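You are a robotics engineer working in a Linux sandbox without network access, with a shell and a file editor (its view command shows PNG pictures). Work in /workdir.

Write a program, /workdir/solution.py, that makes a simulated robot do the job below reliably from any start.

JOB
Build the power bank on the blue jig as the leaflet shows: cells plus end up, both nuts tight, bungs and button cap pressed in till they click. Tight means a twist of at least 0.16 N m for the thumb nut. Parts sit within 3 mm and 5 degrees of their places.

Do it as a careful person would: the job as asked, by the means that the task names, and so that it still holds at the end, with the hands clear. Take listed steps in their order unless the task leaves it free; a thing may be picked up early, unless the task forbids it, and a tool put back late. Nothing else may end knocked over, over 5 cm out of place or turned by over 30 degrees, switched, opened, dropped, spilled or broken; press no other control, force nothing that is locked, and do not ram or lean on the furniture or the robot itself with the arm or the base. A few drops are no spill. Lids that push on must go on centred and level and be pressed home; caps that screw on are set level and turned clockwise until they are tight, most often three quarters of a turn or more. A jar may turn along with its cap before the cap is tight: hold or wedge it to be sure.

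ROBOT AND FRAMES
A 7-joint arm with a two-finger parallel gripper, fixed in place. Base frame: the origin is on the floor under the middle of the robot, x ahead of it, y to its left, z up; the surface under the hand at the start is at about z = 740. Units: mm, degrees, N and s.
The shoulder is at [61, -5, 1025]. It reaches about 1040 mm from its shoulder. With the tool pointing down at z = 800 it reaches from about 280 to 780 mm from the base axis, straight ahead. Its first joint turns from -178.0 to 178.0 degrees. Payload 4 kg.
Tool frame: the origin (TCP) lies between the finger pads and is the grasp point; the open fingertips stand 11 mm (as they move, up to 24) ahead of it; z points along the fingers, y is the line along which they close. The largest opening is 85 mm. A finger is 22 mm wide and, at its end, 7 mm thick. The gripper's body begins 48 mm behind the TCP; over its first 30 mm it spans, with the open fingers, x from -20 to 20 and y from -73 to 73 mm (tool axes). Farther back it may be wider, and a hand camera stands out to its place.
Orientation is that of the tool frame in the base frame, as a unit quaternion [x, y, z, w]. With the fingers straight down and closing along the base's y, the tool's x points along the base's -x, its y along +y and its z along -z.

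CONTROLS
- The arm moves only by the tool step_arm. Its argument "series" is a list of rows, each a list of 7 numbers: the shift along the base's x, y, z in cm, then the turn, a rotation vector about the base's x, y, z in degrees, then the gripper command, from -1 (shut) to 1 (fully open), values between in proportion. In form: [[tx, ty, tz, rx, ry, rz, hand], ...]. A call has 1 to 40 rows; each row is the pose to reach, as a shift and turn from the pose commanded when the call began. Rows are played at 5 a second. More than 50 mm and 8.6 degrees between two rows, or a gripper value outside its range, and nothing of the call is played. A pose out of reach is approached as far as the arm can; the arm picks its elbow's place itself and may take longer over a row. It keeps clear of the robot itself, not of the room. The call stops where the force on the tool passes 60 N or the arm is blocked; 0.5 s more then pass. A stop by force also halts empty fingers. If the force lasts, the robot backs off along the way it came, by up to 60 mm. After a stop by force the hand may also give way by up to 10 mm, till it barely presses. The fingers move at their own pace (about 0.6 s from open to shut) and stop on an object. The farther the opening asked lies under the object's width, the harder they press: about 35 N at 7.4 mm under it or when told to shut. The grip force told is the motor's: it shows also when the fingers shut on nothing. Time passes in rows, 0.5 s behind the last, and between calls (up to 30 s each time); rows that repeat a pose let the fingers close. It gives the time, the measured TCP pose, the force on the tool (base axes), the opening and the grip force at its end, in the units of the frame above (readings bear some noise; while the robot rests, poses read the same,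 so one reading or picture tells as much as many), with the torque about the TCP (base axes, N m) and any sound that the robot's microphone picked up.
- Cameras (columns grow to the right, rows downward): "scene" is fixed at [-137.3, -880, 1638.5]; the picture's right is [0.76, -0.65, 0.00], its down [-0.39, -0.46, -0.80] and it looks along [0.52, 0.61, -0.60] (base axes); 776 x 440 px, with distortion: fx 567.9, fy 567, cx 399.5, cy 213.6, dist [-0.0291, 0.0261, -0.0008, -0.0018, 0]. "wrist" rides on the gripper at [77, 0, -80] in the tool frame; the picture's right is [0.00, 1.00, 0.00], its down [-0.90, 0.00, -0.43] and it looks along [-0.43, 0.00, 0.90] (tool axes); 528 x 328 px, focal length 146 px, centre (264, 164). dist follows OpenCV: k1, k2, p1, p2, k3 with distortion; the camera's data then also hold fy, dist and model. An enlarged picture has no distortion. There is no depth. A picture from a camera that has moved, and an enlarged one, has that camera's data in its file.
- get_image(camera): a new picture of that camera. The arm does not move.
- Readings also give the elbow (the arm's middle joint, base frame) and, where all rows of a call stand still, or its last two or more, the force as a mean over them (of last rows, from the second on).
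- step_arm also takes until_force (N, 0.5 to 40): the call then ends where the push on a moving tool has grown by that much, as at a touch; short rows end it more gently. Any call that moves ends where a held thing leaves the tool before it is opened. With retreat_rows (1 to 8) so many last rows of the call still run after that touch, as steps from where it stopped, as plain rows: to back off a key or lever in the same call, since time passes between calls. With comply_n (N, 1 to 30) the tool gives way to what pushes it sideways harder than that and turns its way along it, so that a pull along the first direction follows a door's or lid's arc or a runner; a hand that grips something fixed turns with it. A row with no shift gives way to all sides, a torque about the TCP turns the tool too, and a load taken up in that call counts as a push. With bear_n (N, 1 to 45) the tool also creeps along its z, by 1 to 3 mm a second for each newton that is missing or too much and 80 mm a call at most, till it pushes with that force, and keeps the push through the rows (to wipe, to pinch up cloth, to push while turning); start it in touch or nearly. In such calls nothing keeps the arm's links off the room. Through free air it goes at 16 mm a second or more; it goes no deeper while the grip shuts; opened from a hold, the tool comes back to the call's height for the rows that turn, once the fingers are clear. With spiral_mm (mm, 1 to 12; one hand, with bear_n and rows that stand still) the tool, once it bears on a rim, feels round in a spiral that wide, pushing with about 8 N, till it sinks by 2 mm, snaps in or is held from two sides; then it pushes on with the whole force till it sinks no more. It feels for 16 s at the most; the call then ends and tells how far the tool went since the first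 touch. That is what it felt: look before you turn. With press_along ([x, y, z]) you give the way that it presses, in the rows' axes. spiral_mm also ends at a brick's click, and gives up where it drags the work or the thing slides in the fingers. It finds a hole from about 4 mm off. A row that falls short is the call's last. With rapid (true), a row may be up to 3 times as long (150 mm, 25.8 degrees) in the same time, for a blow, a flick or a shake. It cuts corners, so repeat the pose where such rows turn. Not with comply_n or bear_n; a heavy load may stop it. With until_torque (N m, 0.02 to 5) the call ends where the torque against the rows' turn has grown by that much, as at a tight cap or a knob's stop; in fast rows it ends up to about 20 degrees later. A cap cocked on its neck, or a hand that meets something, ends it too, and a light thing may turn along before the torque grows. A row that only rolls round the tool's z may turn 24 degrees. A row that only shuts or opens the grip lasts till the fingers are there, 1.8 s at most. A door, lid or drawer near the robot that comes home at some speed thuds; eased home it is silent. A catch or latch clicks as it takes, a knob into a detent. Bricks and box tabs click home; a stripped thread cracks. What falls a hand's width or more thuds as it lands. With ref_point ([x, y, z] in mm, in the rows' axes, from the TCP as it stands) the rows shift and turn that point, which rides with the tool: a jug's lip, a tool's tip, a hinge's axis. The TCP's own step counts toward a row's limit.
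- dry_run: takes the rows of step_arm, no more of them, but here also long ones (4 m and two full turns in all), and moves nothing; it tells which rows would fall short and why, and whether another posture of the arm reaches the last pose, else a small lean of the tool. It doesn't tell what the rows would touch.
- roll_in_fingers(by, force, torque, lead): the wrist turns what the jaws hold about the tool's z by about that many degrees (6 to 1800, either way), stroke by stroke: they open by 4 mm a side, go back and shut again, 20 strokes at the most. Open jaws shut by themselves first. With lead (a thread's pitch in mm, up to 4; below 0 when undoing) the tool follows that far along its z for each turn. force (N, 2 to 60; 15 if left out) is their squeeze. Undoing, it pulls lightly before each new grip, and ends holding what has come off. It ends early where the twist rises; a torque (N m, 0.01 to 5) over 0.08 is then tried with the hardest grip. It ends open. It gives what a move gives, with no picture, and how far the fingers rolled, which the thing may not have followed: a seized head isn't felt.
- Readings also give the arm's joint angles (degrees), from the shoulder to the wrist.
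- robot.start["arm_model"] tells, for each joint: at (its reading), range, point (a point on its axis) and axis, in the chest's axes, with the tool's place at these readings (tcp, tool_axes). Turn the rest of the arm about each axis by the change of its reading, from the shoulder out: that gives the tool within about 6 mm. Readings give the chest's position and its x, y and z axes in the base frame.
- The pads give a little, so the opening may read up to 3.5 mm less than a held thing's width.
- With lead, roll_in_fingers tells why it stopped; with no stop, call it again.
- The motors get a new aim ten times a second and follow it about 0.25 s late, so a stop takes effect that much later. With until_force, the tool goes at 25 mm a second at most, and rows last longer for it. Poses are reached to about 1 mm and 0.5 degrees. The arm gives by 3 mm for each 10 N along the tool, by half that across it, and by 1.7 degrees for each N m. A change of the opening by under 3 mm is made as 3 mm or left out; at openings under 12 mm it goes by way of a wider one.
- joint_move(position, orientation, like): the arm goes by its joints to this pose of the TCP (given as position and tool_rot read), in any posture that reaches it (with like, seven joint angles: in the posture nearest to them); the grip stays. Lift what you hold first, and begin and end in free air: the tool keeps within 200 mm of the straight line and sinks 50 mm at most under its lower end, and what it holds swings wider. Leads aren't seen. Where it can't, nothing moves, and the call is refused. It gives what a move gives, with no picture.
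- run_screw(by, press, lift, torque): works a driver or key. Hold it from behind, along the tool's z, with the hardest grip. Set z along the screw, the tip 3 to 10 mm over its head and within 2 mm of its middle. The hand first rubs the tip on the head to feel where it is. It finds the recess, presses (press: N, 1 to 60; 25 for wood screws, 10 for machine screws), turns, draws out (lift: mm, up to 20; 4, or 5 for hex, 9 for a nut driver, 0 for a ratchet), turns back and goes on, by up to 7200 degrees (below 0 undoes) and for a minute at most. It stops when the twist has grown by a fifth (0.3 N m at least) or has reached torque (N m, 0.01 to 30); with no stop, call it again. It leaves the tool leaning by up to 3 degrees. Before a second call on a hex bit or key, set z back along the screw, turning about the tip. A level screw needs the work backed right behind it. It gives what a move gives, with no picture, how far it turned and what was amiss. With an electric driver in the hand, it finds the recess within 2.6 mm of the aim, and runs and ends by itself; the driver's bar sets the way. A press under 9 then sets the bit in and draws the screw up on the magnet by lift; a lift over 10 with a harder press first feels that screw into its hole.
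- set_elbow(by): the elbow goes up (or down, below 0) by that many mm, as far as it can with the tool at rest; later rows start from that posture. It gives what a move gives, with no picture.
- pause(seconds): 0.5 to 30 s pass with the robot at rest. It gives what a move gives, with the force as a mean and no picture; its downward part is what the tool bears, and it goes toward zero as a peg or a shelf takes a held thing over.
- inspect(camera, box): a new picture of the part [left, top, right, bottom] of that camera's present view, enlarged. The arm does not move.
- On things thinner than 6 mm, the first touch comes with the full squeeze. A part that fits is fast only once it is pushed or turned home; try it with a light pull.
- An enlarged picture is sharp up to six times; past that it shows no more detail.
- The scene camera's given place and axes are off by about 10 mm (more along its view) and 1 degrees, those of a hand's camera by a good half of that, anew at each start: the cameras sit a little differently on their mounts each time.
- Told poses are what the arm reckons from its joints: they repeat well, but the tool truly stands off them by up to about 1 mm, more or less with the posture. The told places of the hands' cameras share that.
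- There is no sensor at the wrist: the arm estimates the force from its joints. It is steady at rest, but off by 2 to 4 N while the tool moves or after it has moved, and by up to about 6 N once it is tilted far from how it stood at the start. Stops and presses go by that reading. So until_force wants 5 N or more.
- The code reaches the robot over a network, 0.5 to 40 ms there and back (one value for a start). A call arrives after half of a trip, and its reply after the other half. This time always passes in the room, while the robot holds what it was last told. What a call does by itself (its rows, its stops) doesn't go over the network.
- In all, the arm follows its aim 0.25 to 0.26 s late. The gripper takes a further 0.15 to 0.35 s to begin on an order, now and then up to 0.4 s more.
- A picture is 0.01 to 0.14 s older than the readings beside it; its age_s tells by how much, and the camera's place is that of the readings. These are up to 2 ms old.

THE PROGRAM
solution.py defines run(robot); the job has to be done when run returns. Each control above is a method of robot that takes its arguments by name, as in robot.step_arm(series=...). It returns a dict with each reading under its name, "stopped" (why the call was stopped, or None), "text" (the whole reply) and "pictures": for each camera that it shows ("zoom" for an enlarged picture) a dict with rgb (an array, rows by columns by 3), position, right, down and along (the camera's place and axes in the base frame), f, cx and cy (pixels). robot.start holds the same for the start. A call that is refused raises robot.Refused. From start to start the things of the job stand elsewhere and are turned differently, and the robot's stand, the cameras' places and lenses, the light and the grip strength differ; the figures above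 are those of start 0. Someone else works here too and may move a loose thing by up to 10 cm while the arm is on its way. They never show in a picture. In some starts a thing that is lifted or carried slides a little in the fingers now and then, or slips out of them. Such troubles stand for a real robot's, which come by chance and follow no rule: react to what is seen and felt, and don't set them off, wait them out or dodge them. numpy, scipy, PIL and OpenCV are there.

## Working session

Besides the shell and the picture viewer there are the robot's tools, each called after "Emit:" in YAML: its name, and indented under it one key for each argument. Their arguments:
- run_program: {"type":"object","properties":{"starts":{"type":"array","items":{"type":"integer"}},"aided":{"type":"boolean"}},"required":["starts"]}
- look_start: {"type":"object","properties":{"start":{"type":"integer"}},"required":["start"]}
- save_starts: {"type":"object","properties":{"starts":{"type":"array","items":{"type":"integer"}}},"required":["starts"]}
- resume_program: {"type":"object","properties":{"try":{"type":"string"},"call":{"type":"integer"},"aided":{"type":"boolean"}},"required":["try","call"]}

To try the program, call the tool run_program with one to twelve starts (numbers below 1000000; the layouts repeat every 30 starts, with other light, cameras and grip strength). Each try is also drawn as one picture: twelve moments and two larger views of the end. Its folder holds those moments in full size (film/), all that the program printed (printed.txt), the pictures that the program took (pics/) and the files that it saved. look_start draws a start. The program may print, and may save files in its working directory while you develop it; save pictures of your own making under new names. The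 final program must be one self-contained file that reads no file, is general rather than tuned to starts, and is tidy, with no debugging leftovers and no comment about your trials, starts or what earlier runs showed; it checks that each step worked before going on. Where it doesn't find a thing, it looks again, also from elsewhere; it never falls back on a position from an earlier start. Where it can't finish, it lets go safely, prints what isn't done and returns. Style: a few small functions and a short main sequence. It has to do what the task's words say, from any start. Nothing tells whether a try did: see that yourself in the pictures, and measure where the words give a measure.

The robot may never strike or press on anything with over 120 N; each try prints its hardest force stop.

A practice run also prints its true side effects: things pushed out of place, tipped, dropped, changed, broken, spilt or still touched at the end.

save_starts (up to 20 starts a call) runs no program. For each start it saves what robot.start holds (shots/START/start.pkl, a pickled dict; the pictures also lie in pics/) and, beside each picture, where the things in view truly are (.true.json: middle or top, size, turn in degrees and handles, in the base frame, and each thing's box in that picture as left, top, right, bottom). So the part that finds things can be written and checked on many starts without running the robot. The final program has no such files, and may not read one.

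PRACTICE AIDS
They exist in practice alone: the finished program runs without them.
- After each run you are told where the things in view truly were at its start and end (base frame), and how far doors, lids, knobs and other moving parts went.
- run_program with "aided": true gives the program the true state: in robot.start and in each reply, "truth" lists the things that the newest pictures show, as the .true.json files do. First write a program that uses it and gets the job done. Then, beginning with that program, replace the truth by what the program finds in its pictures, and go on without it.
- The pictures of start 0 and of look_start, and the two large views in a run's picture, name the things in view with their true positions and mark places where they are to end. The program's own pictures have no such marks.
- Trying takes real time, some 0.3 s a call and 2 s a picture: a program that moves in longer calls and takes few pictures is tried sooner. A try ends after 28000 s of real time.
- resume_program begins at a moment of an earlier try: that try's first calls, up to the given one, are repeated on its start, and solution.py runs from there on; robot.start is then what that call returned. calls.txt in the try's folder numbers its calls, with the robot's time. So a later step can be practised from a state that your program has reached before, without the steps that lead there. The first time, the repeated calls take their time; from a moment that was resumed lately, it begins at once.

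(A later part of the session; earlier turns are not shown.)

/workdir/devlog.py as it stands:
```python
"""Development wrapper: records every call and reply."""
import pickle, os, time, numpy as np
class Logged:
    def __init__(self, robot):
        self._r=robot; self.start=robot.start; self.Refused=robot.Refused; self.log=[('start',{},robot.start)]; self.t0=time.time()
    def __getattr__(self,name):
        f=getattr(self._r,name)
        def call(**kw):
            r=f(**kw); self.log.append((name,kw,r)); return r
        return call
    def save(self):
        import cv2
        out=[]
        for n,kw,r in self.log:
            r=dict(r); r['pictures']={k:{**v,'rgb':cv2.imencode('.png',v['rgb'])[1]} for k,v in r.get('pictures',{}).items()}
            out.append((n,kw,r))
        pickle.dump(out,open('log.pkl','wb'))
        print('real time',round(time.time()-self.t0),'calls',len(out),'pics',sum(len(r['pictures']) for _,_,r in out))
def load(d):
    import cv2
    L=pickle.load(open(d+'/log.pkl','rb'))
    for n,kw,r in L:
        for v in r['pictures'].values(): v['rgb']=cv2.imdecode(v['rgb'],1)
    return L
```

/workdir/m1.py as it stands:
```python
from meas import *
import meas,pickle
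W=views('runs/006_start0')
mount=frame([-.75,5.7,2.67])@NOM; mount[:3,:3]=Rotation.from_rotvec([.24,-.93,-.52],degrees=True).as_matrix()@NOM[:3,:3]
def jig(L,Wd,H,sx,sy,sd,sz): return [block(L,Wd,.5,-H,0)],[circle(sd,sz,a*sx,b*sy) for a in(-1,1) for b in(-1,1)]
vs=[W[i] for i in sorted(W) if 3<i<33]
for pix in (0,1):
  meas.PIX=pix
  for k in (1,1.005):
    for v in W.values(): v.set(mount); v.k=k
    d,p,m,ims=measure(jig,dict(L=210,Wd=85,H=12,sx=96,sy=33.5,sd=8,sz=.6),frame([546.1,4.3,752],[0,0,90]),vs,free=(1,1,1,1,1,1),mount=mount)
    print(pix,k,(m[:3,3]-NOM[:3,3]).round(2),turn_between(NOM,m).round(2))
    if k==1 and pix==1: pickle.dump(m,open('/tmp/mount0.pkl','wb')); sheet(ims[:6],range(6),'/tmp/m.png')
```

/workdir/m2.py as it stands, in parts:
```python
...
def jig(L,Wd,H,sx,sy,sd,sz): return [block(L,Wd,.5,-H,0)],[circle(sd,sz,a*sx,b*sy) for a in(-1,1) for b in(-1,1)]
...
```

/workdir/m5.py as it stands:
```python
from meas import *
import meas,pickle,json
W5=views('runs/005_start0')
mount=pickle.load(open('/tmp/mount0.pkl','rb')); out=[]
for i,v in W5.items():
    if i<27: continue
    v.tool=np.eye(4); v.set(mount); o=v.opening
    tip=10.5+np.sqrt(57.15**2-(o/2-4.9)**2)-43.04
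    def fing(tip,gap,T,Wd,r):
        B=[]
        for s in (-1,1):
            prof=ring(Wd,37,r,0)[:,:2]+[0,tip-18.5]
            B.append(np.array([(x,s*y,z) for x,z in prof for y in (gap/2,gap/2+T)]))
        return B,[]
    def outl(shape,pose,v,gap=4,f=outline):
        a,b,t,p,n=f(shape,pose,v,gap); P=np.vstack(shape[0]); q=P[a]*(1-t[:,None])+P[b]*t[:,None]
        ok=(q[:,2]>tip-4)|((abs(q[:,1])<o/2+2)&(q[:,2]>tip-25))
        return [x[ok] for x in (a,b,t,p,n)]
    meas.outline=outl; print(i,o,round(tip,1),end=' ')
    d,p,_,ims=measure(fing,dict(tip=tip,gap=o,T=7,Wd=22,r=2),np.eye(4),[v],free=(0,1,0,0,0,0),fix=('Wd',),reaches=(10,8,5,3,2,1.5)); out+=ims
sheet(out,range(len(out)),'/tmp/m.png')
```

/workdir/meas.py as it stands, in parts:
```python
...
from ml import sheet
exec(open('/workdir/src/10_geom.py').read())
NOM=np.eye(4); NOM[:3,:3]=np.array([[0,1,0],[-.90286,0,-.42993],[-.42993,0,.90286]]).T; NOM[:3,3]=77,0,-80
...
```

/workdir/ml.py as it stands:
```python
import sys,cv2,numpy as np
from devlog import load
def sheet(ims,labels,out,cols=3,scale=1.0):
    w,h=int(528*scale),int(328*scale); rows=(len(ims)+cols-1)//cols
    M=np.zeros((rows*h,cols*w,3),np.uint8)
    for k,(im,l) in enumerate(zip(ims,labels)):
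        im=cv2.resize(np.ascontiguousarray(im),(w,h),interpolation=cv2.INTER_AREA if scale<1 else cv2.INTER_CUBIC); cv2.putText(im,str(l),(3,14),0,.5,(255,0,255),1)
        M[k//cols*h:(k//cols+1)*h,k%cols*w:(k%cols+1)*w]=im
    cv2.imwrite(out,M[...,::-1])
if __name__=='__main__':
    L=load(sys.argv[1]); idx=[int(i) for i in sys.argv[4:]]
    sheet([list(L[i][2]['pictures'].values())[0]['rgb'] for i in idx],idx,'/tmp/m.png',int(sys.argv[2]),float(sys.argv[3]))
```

View /workdir/start0/pics/000_scene.png

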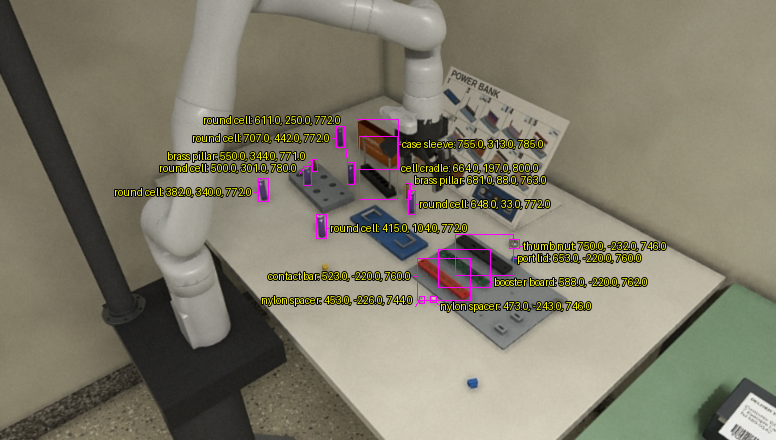

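View /tmp/m.png

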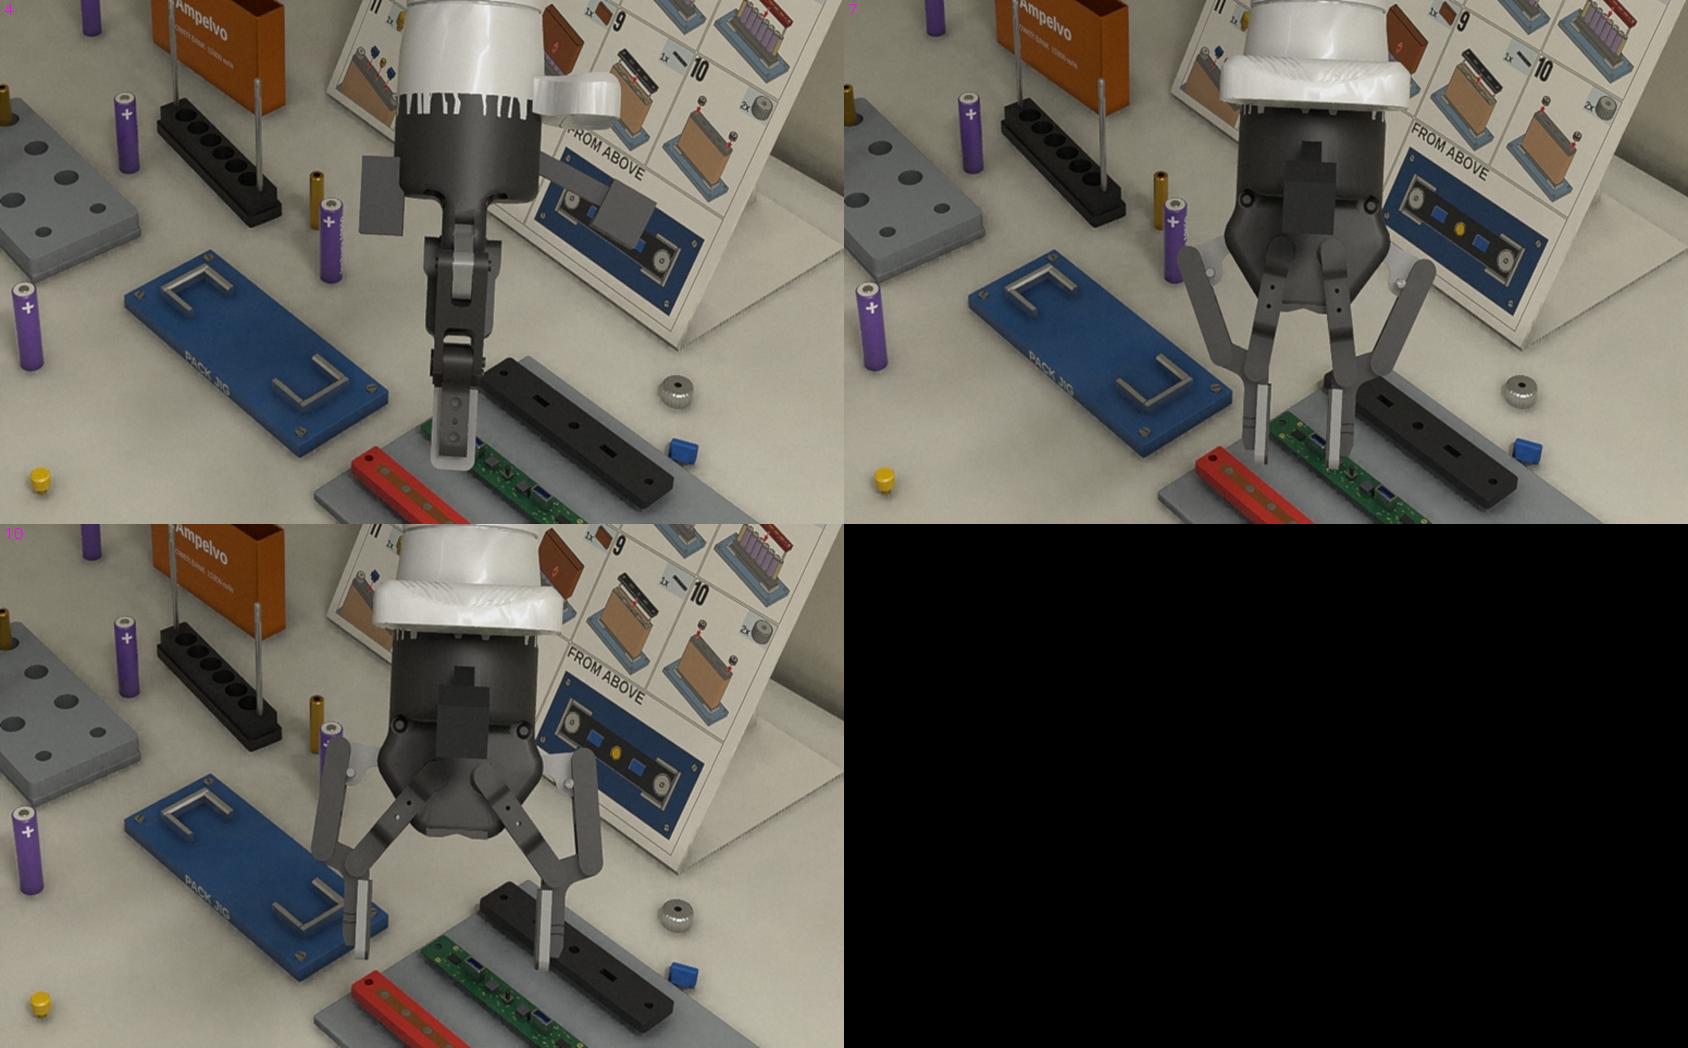

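```bash
cd /workdir; mkdir -p old; mv m1.py m2.py m3.py m4.py m5.py cal0.py cal1.py old/; cp src/10_geom.py old/10_geom.py; sed -i 's#/workdir/src/10_geom.py#/workdir/old/10_geom.py#' meas.py
cat > src/00_head.py <<'E'
"""Builds the power bank on its jig.

The hand camera surveys the table, and models of the parts are fitted to the edges in its
pictures. Each part is looked at closely, taken with a grip that suits both its spot and its
seat, measured in the hand, put in by feel and checked. Units: mm, degrees and N; poses are
4 x 4 matrices in the base frame.
"""
from dataclasses import dataclass, field, replace
from itertools import product

import cv2
import numpy as np
from numpy.linalg import inv, norm
from scipy.spatial.transform import Rotation


class Trouble(Exception):
    """A step did not work."""


E
cat > src/10_geom.py <<'E'
# ---------------------------------------------------------------- geometry

UP = np.array([0.0, 0.0, 1.0])


def frame(place=(0, 0, 0), turn=(0, 0, 0)):
    """A pose from a place and a rotation vector."""
    pose = np.eye(4)
    pose[:3, :3] = Rotation.from_rotvec(turn, degrees=True).as_matrix()
    pose[:3, 3] = place
    return pose


def carry(pose, points):
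    return np.asarray(points, float) @ pose[:3, :3].T + pose[:3, 3]


def nudged(pose, shift=(0, 0, 0), turn=(0, 0, 0)):
    """The pose shifted, and turned about its own origin, both in the base's axes."""
    out = frame(pose[:3, 3] + shift, turn)
    out[:3, :3] = out[:3, :3] @ pose[:3, :3]
    return out


def turn_between(start, end):
    return Rotation.from_matrix(end[:3, :3] @ start[:3, :3].T).as_rotvec(degrees=True)


def shift_between(start, end):
    return end[:3, 3] - start[:3, 3]


def blend(start, end, share):
    return nudged(start, share * shift_between(start, end), share * turn_between(start, end))


def heading(vector):
    return np.degrees(np.arctan2(vector[1], vector[0]))


def wrapped(degrees):
    return (degrees + 180) % 360 - 180


def angle(a, b):
    return np.degrees(np.arccos(np.clip(a @ b / norm(a) / norm(b), -1, 1)))


def ring(length, width, radius, z, x=0.0, y=0.0):
    """A level rectangle with rounded corners."""
    quarter = np.repeat(np.arange(4), 7)
    a = (quarter + np.tile(np.linspace(0, 1, 7), 4)) * np.pi / 2
    centres = np.array([(1, 1), (-1, 1), (-1, -1), (1, -1)])[quarter] * (
        length / 2 - radius, width / 2 - radius)
    return np.c_[centres + radius * np.c_[np.cos(a), np.sin(a)] + (x, y), np.full(28, z)]


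def circle(diameter, z, x=0.0, y=0.0):
    return ring(diameter, diameter, diameter / 2, z, x, y)


def block(length, width, radius, low, high, x=0.0, y=0.0, bevel=0.0):
    """The corners of a convex body with a rounded footprint and bevelled rims."""
    inner = (length - 2 * bevel, width - 2 * bevel, max(radius - bevel, 0))
    return np.vstack([ring(*inner, low, x, y), ring(length, width, radius, low + bevel, x, y),
                      ring(length, width, radius, high - bevel, x, y), ring(*inner, high, x, y)])


def drum(diameter, low, high, x=0.0, y=0.0, bevel=0.0):
    return block(diameter, diameter, diameter / 2, low, high, x, y, bevel)


E
cat > src/20_arm.py <<'E'
# ---------------------------------------------------------------- the arm

SHOULDER = np.array([60.0, 0.0, 1025.0])
UPPER_ARM, FOREARM, WRIST_TO_TCP = 420.8, 314.3, 310.0
WIDEST = 85.0


def tool_pose(place, yaw, lean=0.0):
    """Fingers down, the camera's side heading `yaw`, the fingers leaning to that side."""
    return frame(place, (0, 0, yaw)) @ frame(turn=(180, 0, 0)) @ frame(turn=(0, lean, 0))


def bearing(place):
    return heading(place - SHOULDER)


def twist(tool):
    """How far the camera's side is turned from facing away from the robot."""
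    return wrapped(heading(tool[:3, 1]) + 90 - bearing(tool[:3, 3]))


def strain(tool):
    """How near a pose is to the arm's limits: 0 is easy, 1 and more is out of reach."""
    to_wrist = tool[:3, 3] - WRIST_TO_TCP * tool[:3, 2] - SHOULDER
    span, out = norm(to_wrist), norm(to_wrist[:2])
    corner = (span ** 2 + FOREARM ** 2 - UPPER_ARM ** 2) / (2 * span * FOREARM)
    slope = np.arctan2(to_wrist[2], out) - np.arccos(np.clip(corner, -1, 1))
    forearm = np.r_[np.cos(slope) * to_wrist[:2] / out, np.sin(slope)]
    bend = angle(forearm, tool[:3, 2])
    return max(0, (span - 680) / 40, (320 - span) / 50, (220 - out) / 100, (bend - 95) / 15,
               (30 - bend) / 20, (abs(twist(tool)) - 120) / 50)


def fingertips(opening):
    """How far the fingertips stand ahead of the TCP."""
    return np.sqrt(57.15 ** 2 - (opening / 2 - 6) ** 2) - 32.55


def hand_boxes(opening):
    """The hand as boxes in the tool frame, each by its least and greatest corner."""
    half, tip = opening / 2, fingertips(opening)
    finger = [((-11, half, tip - 38), (11, half + 7, tip)),
              ((-8, half + 7, tip - 38), (8, half + 14, tip - 5)),
              ((-14, half, tip - 52), (14, half + 30, tip - 36)),
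              ((-19, 0.5 * half + 3, -90), (19, 64 + 0.22 * half, tip - 48))]
    other = [((x0, -y1, z0), (x1, -y0, z1)) for (x0, y0, z0), (x1, y1, z1) in finger]
    body = [((-20, -42, -100), (20, 42, -48)), ((-45, -45, -350), (45, 45, -100)),
            ((62, -15, -120), (99, 15, -81)), ((-53, -20, -130), (62, 20, -84)),
            ((35, -48, -180), (82, 48, -135))]
    return np.array(finger + other + body, float)


class Arm:
    """Moves the robot by absolute poses and keeps its latest readings."""

    def __init__(self, robot):
        self.robot, self.asked = robot, WIDEST
        self.note(robot.start)

    def note(self, reply, aim=None):
        """Takes over the readings; `aim` is the pose commanded, where that is known."""
        self.reply, self.opening = reply, reply["opening"]
        self.pose = frame(reply["position"],
                          Rotation.from_quat(reply["tool_rot"]).as_rotvec(degrees=True))
        lost = aim is None or norm(shift_between(aim, self.pose)) > 1.2
        self.aim = self.pose if lost else blend(aim, self.pose, 0.25)
        return reply

    def move(self, *poses, opening=None, step=40.0, rest=1, **stops):
        """Goes through the poses in straight rows; returns whether it was stopped."""
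        self.asked = self.asked if opening is None else float(np.clip(opening, 0, WIDEST))
        path = [self.aim]
        for pose in poses:
            start = path[-1]
            count = int(max(norm(shift_between(start, pose)) / step,
                            norm(turn_between(start, pose)) / 8)) + 1
            path += [blend(start, pose, (k + 1) / count) for k in range(count)]
        path = path[1:] + path[-1:] * rest
        start = self.aim
        for first in range(0, len(path), 20):
            part = path[first:first + 20]
            rows = [[*(shift_between(start, pose) / 10), *turn_between(start, pose),
                     2 * self.asked / WIDEST - 1] for pose in part]
            reply = self.robot.step_arm(series=np.array(rows).tolist(), **stops)
            start = part[-1]
            self.note(reply, None if reply["stopped"] else start)
            if reply["stopped"]:
                return True
        return False

    def travel(self, goal, height, opening=None):
        """Goes up to `height`, round the robot's base to above the goal, and down to it."""
        ends = [nudged(pose, UP * max(0, height - pose[2, 3])) for pose in (self.aim, goal)]
        polar = np.array([(bearing(pose[:3, 3]), norm((pose[:3, 3] - SHOULDER)[:2]), pose[2, 3],
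                           twist(pose)) for pose in ends])
        tilts = [frame(turn=(0, 0, -around - turned)) @ pose
                 for pose, (around, _, _, turned) in zip(ends, polar)]
        path = []
        for share in np.linspace(0, 1, int(abs(polar[1] - polar[0])[[0, 3]].max() / 15) + 2):
            around, out, z, turned = polar[0] + share * (polar[1] - polar[0])
            pose = frame(turn=(0, 0, around + turned)) @ blend(*tilts, share)
            pose[:3, 3] = carry(frame(SHOULDER * (1, 1, 0), (0, 0, around)), (out, 0, z))
            path.append(pose)
        if self.move(*path, goal, opening=opening):
            raise Trouble("the arm was stopped on its way: " + str(self.reply["stopped"]))

    def unwind(self):
        """Takes a posture from which the wrist can turn far both ways."""
        home = tool_pose((500, 0, 1010), 0)
        self.note(self.robot.joint_move(
            position=home[:3, 3].tolist(), like=[0, 20, 0, 90, 0, 70, 0],
            orientation=Rotation.from_matrix(home[:3, :3]).as_quat().tolist()))


E
cat > src/30_view.py <<'E'
# ---------------------------------------------------------------- the hand camera

MOUNT = np.array([[0, -0.90286, -0.42993, 77], [1, 0, 0, 0],
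                  [0, -0.42993, 0.90286, -80], [0, 0, 0, 1]])
FOCAL, PICTURE = 145.6, np.array([528.0, 328.0])


class Camera:
    """The hand camera, with its place on the hand and the colour that it gives the table."""

    def __init__(self, arm):
        self.arm, self.mount, self.white = arm, MOUNT, np.ones(3)

    def look(self, point, width):
        """An enlarged picture that is about `width` mm wide at the point."""
        x, y, z = carry(inv(self.arm.pose @ self.mount), point)
        half = PICTURE / 2 * np.clip(width * FOCAL / z / PICTURE[0], 1 / 7, 1)
        middle = np.clip(PICTURE / 2 + FOCAL * np.array([x, y]) / z, half, PICTURE - half)
        box = np.r_[middle - half, middle + half].tolist()
        reply = self.arm.robot.inspect(camera="wrist", box=box)
        return View(self, reply["pictures"]["zoom"])

    def station(self, point, distance, turned=0, lean=0):
        """A tool pose within reach that has the point in clear view from that distance."""
        poses = []
        for more in (0, 10, -10, 20, -20, 30, 40, 50):
            pose = tool_pose(point, bearing(point) + turned, lean)
            outward = frame(turn=(0, 0, bearing(point)))[:3, 1]
            pose = nudged(pose, turn=-more * outward) @ frame((-70, 0, 80 - distance))
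            poses.append((strain(pose) + abs(more) / 100, pose))
        return min(poses, key=lambda pair: pair[0])[1]


class View:
    """A picture with the pose of the tool that took it."""

    def __init__(self, camera, picture):
        self.camera, self.opening = camera, camera.arm.opening
        self.focal, self.centre = picture["f"], np.array([picture["cx"], picture["cy"]]) - 0.5
        self.rgb = cv2.GaussianBlur(picture["rgb"].astype(np.float32), (0, 0), 0.8)
        axes = np.array([picture["right"], picture["down"], picture["along"]]).T
        self.tool = frame(camera.arm.pose[:3, 3],
                          Rotation.from_matrix(axes @ MOUNT[:3, :3].T).as_rotvec(degrees=True))

    @property
    def eye(self):
        return self.tool @ self.camera.mount

    def project(self, points):
        seen = carry(inv(self.eye), points)
        return seen[..., :2] / np.maximum(seen[..., 2:], 1) * self.focal + self.centre

    def cast(self, pixels, z):
        """Where the rays through these pixels meet the level z."""
        eye = self.eye
        rays = np.c_[(np.asarray(pixels) - self.centre) / self.focal, np.ones(len(pixels))]
        rays = rays @ eye[:3, :3].T
        return eye[:3, 3] + rays * (z - eye[2, 3]) / rays[:, 2:]


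E
cat > build.py <<'E'
"""Concatenates src/*.py into core.py (development module)."""
import glob
src=''.join(open(f).read() for f in sorted(glob.glob('/workdir/src/*.py')))
open('/workdir/core.py','w').write(src.rstrip()+'\n')
print(len(src.splitlines()),'lines')
E
python build.py
cat > solution.py <<'E'
import sys,os,time
sys.path.insert(0,'/workdir')
from devlog import Logged
from core import *
def run(robot):
    r=Logged(robot)
    try:
        arm=Arm(r); cam=Camera(arm); arm.unwind()
        for k,y in enumerate(np.linspace(-480,560,5)):
            for x in (320,550,780)[::(1,-1)[k%2]]:
                p=np.array([x,y,740.]); T=cam.station(p,370)
                arm.travel(T,900)
                cam.look(p,440)
                e=norm(shift_between(T,arm.pose))
                if e>1.5: print('off',p,e,strain(T),arm.reply['joint angles'])
        p=np.array([546,4,752.])
        for turned,lean in ((0,25),(100,0),(-100,0),(0,-15)):
            T=cam.station(p,250,turned,lean); arm.travel(T,900); cam.look(p,330)
    finally: r.save()
E
```

```text
266 lines
```

Emit:
run_program:
  starts: [0]

```text
start 0: the program ran to its end; ended at 65 s after 40 calls; force stops 0; side effects: none; picture: runs/010_start0/film.png
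truly, at the start (base frame, mm): cell cradle middle [664.0, 197.0, 800.0], turned 82.0 degrees; round cell middle [382.0, 340.0, 772.0], turned -86.0 degrees; round cell middle [500.0, 301.0, 780.0], turned -44.0 degrees; round cell middle [415.0, 104.0, 772.0], turned -63.0 degrees; round cell middle [707.0, 442.0, 772.0], turned 127.0 degrees; round cell middle [611.0, 250.0, 772.0], turned 109.0 degrees; round cell middle [648.0, 33.0, 772.0], turned 83.0 degrees; brass pillar middle [681.0, 88.0, 763.0], turned -151.0 degrees; nylon spacer middle [453.0, -226.0, 744.0], turned 102.0 degrees; brass pillar middle [550.0, 344.0, 771.0], turned 15.0 degrees; nylon spacer middle [473.0, -243.0, 746.0], turned -87.0 degrees; contact bar middle [523.0, -220.0, 760.0], turned -90.0 degrees; booster board middle [588.0, -220.0, 762.0], turned -90.0 degrees; case sleeve middle [755.0, 313.0, 785.0], turned -90.0 degrees; port lid middle [653.0, -220.0, 760.0], turned -90.0 degrees; thumb nut middle [750.0, -232.0, 746.0], turned 7.0 degrees
truly, at the end (base frame, mm): cell cradle middle [664.0, 197.0, 800.0], turned 82.0 degrees; round cell middle [382.0, 340.0, 772.0], turned -86.0 degrees; round cell middle [500.0, 301.0, 780.0], turned -44.0 degrees; round cell middle [415.0, 104.0, 772.0], turned -63.0 degrees; round cell middle [707.0, 442.0, 772.0], turned 127.0 degrees; round cell middle [611.0, 250.0, 772.0], turned 109.0 degrees; round cell middle [648.0, 33.0, 772.0], turned 83.0 degrees; brass pillar middle [681.0, 88.0, 763.0], turned -151.0 degrees; nylon spacer middle [453.0, -226.0, 744.0], turned 102.0 degrees; brass pillar middle [550.0, 344.0, 771.0], turned 15.0 degrees; nylon spacer middle [473.0, -243.0, 746.0], turned -87.0 degrees; contact bar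 middle [523.0, -220.0, 760.0], turned -90.0 degrees; booster board middle [588.0, -220.0, 762.0], turned -90.0 degrees; case sleeve middle [755.0, 313.0, 785.0], turned -90.0 degrees; port lid middle [653.0, -220.0, 760.0], turned -90.0 degrees; thumb nut middle [750.0, -232.0, 746.0], turned 7.0 degrees
real time 48 calls 41 pics 21
```

```bash
cd /workdir; rm -f /tmp/m.png; python - <<'E'
from devlog import load
from ml import sheet
L=load('runs/010_start0')
ims=[(i,r['pictures']['zoom']['rgb']) for i,(n,kw,r) in enumerate(L) if 'zoom' in r['pictures']]
sheet([b for a,b in ims],[a for a,b in ims],'/tmp/m.png',4,.85)
E
```

```text
(no output)
```

View /tmp/m.png

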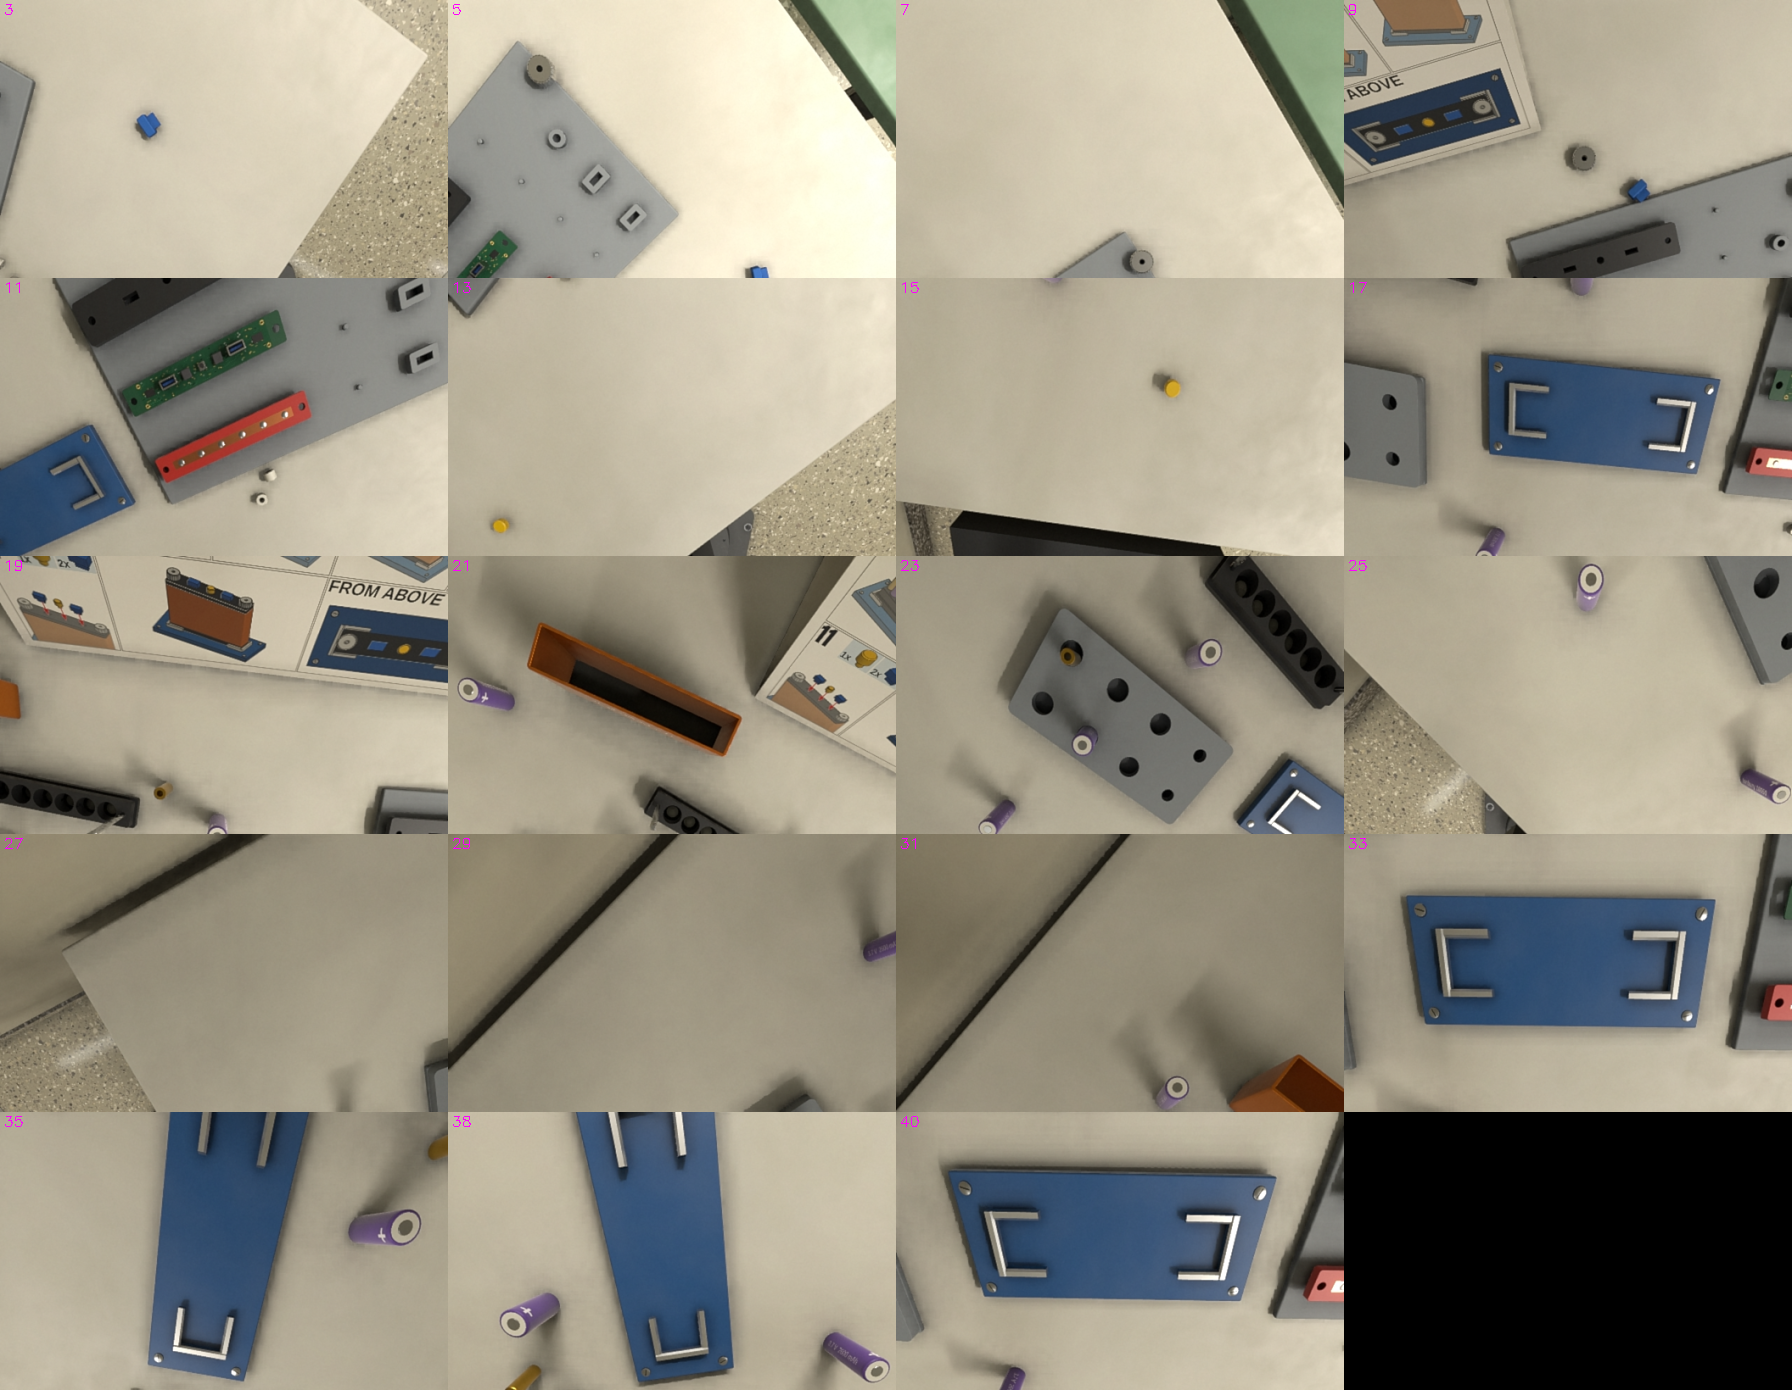

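```bash
cd /workdir; cat > solution.py <<'E'
import sys,os,time
sys.path.insert(0,'/workdir')
from devlog import Logged
from core import *
def run(robot):
    r=Logged(robot)
    try:
        arm=Arm(r); cam=Camera(arm); arm.unwind()
        for k,y in enumerate(np.linspace(-480,560,5)):
            for x in (335,555,775)[::(1,-1)[k%2]]:
                p=np.array([x,y,740.]); T=cam.station(p,370,-bearing(p))
                arm.travel(T,900)
                cam.look(p,470)
                e=norm(shift_between(T,arm.pose))
                if e>1.5: print('off',p,e,strain(T),arm.reply['joint angles'])
        p=np.array([546,4,752.])
        for turned,lean,w in ((0,25,300),(110,0,420),(-110,0,420),(0,-15,300)):
            T=cam.station(p,240,turned,lean); arm.travel(T,900); cam.look(p,w)
    finally: r.save()
E
```

```text
(no output)
```

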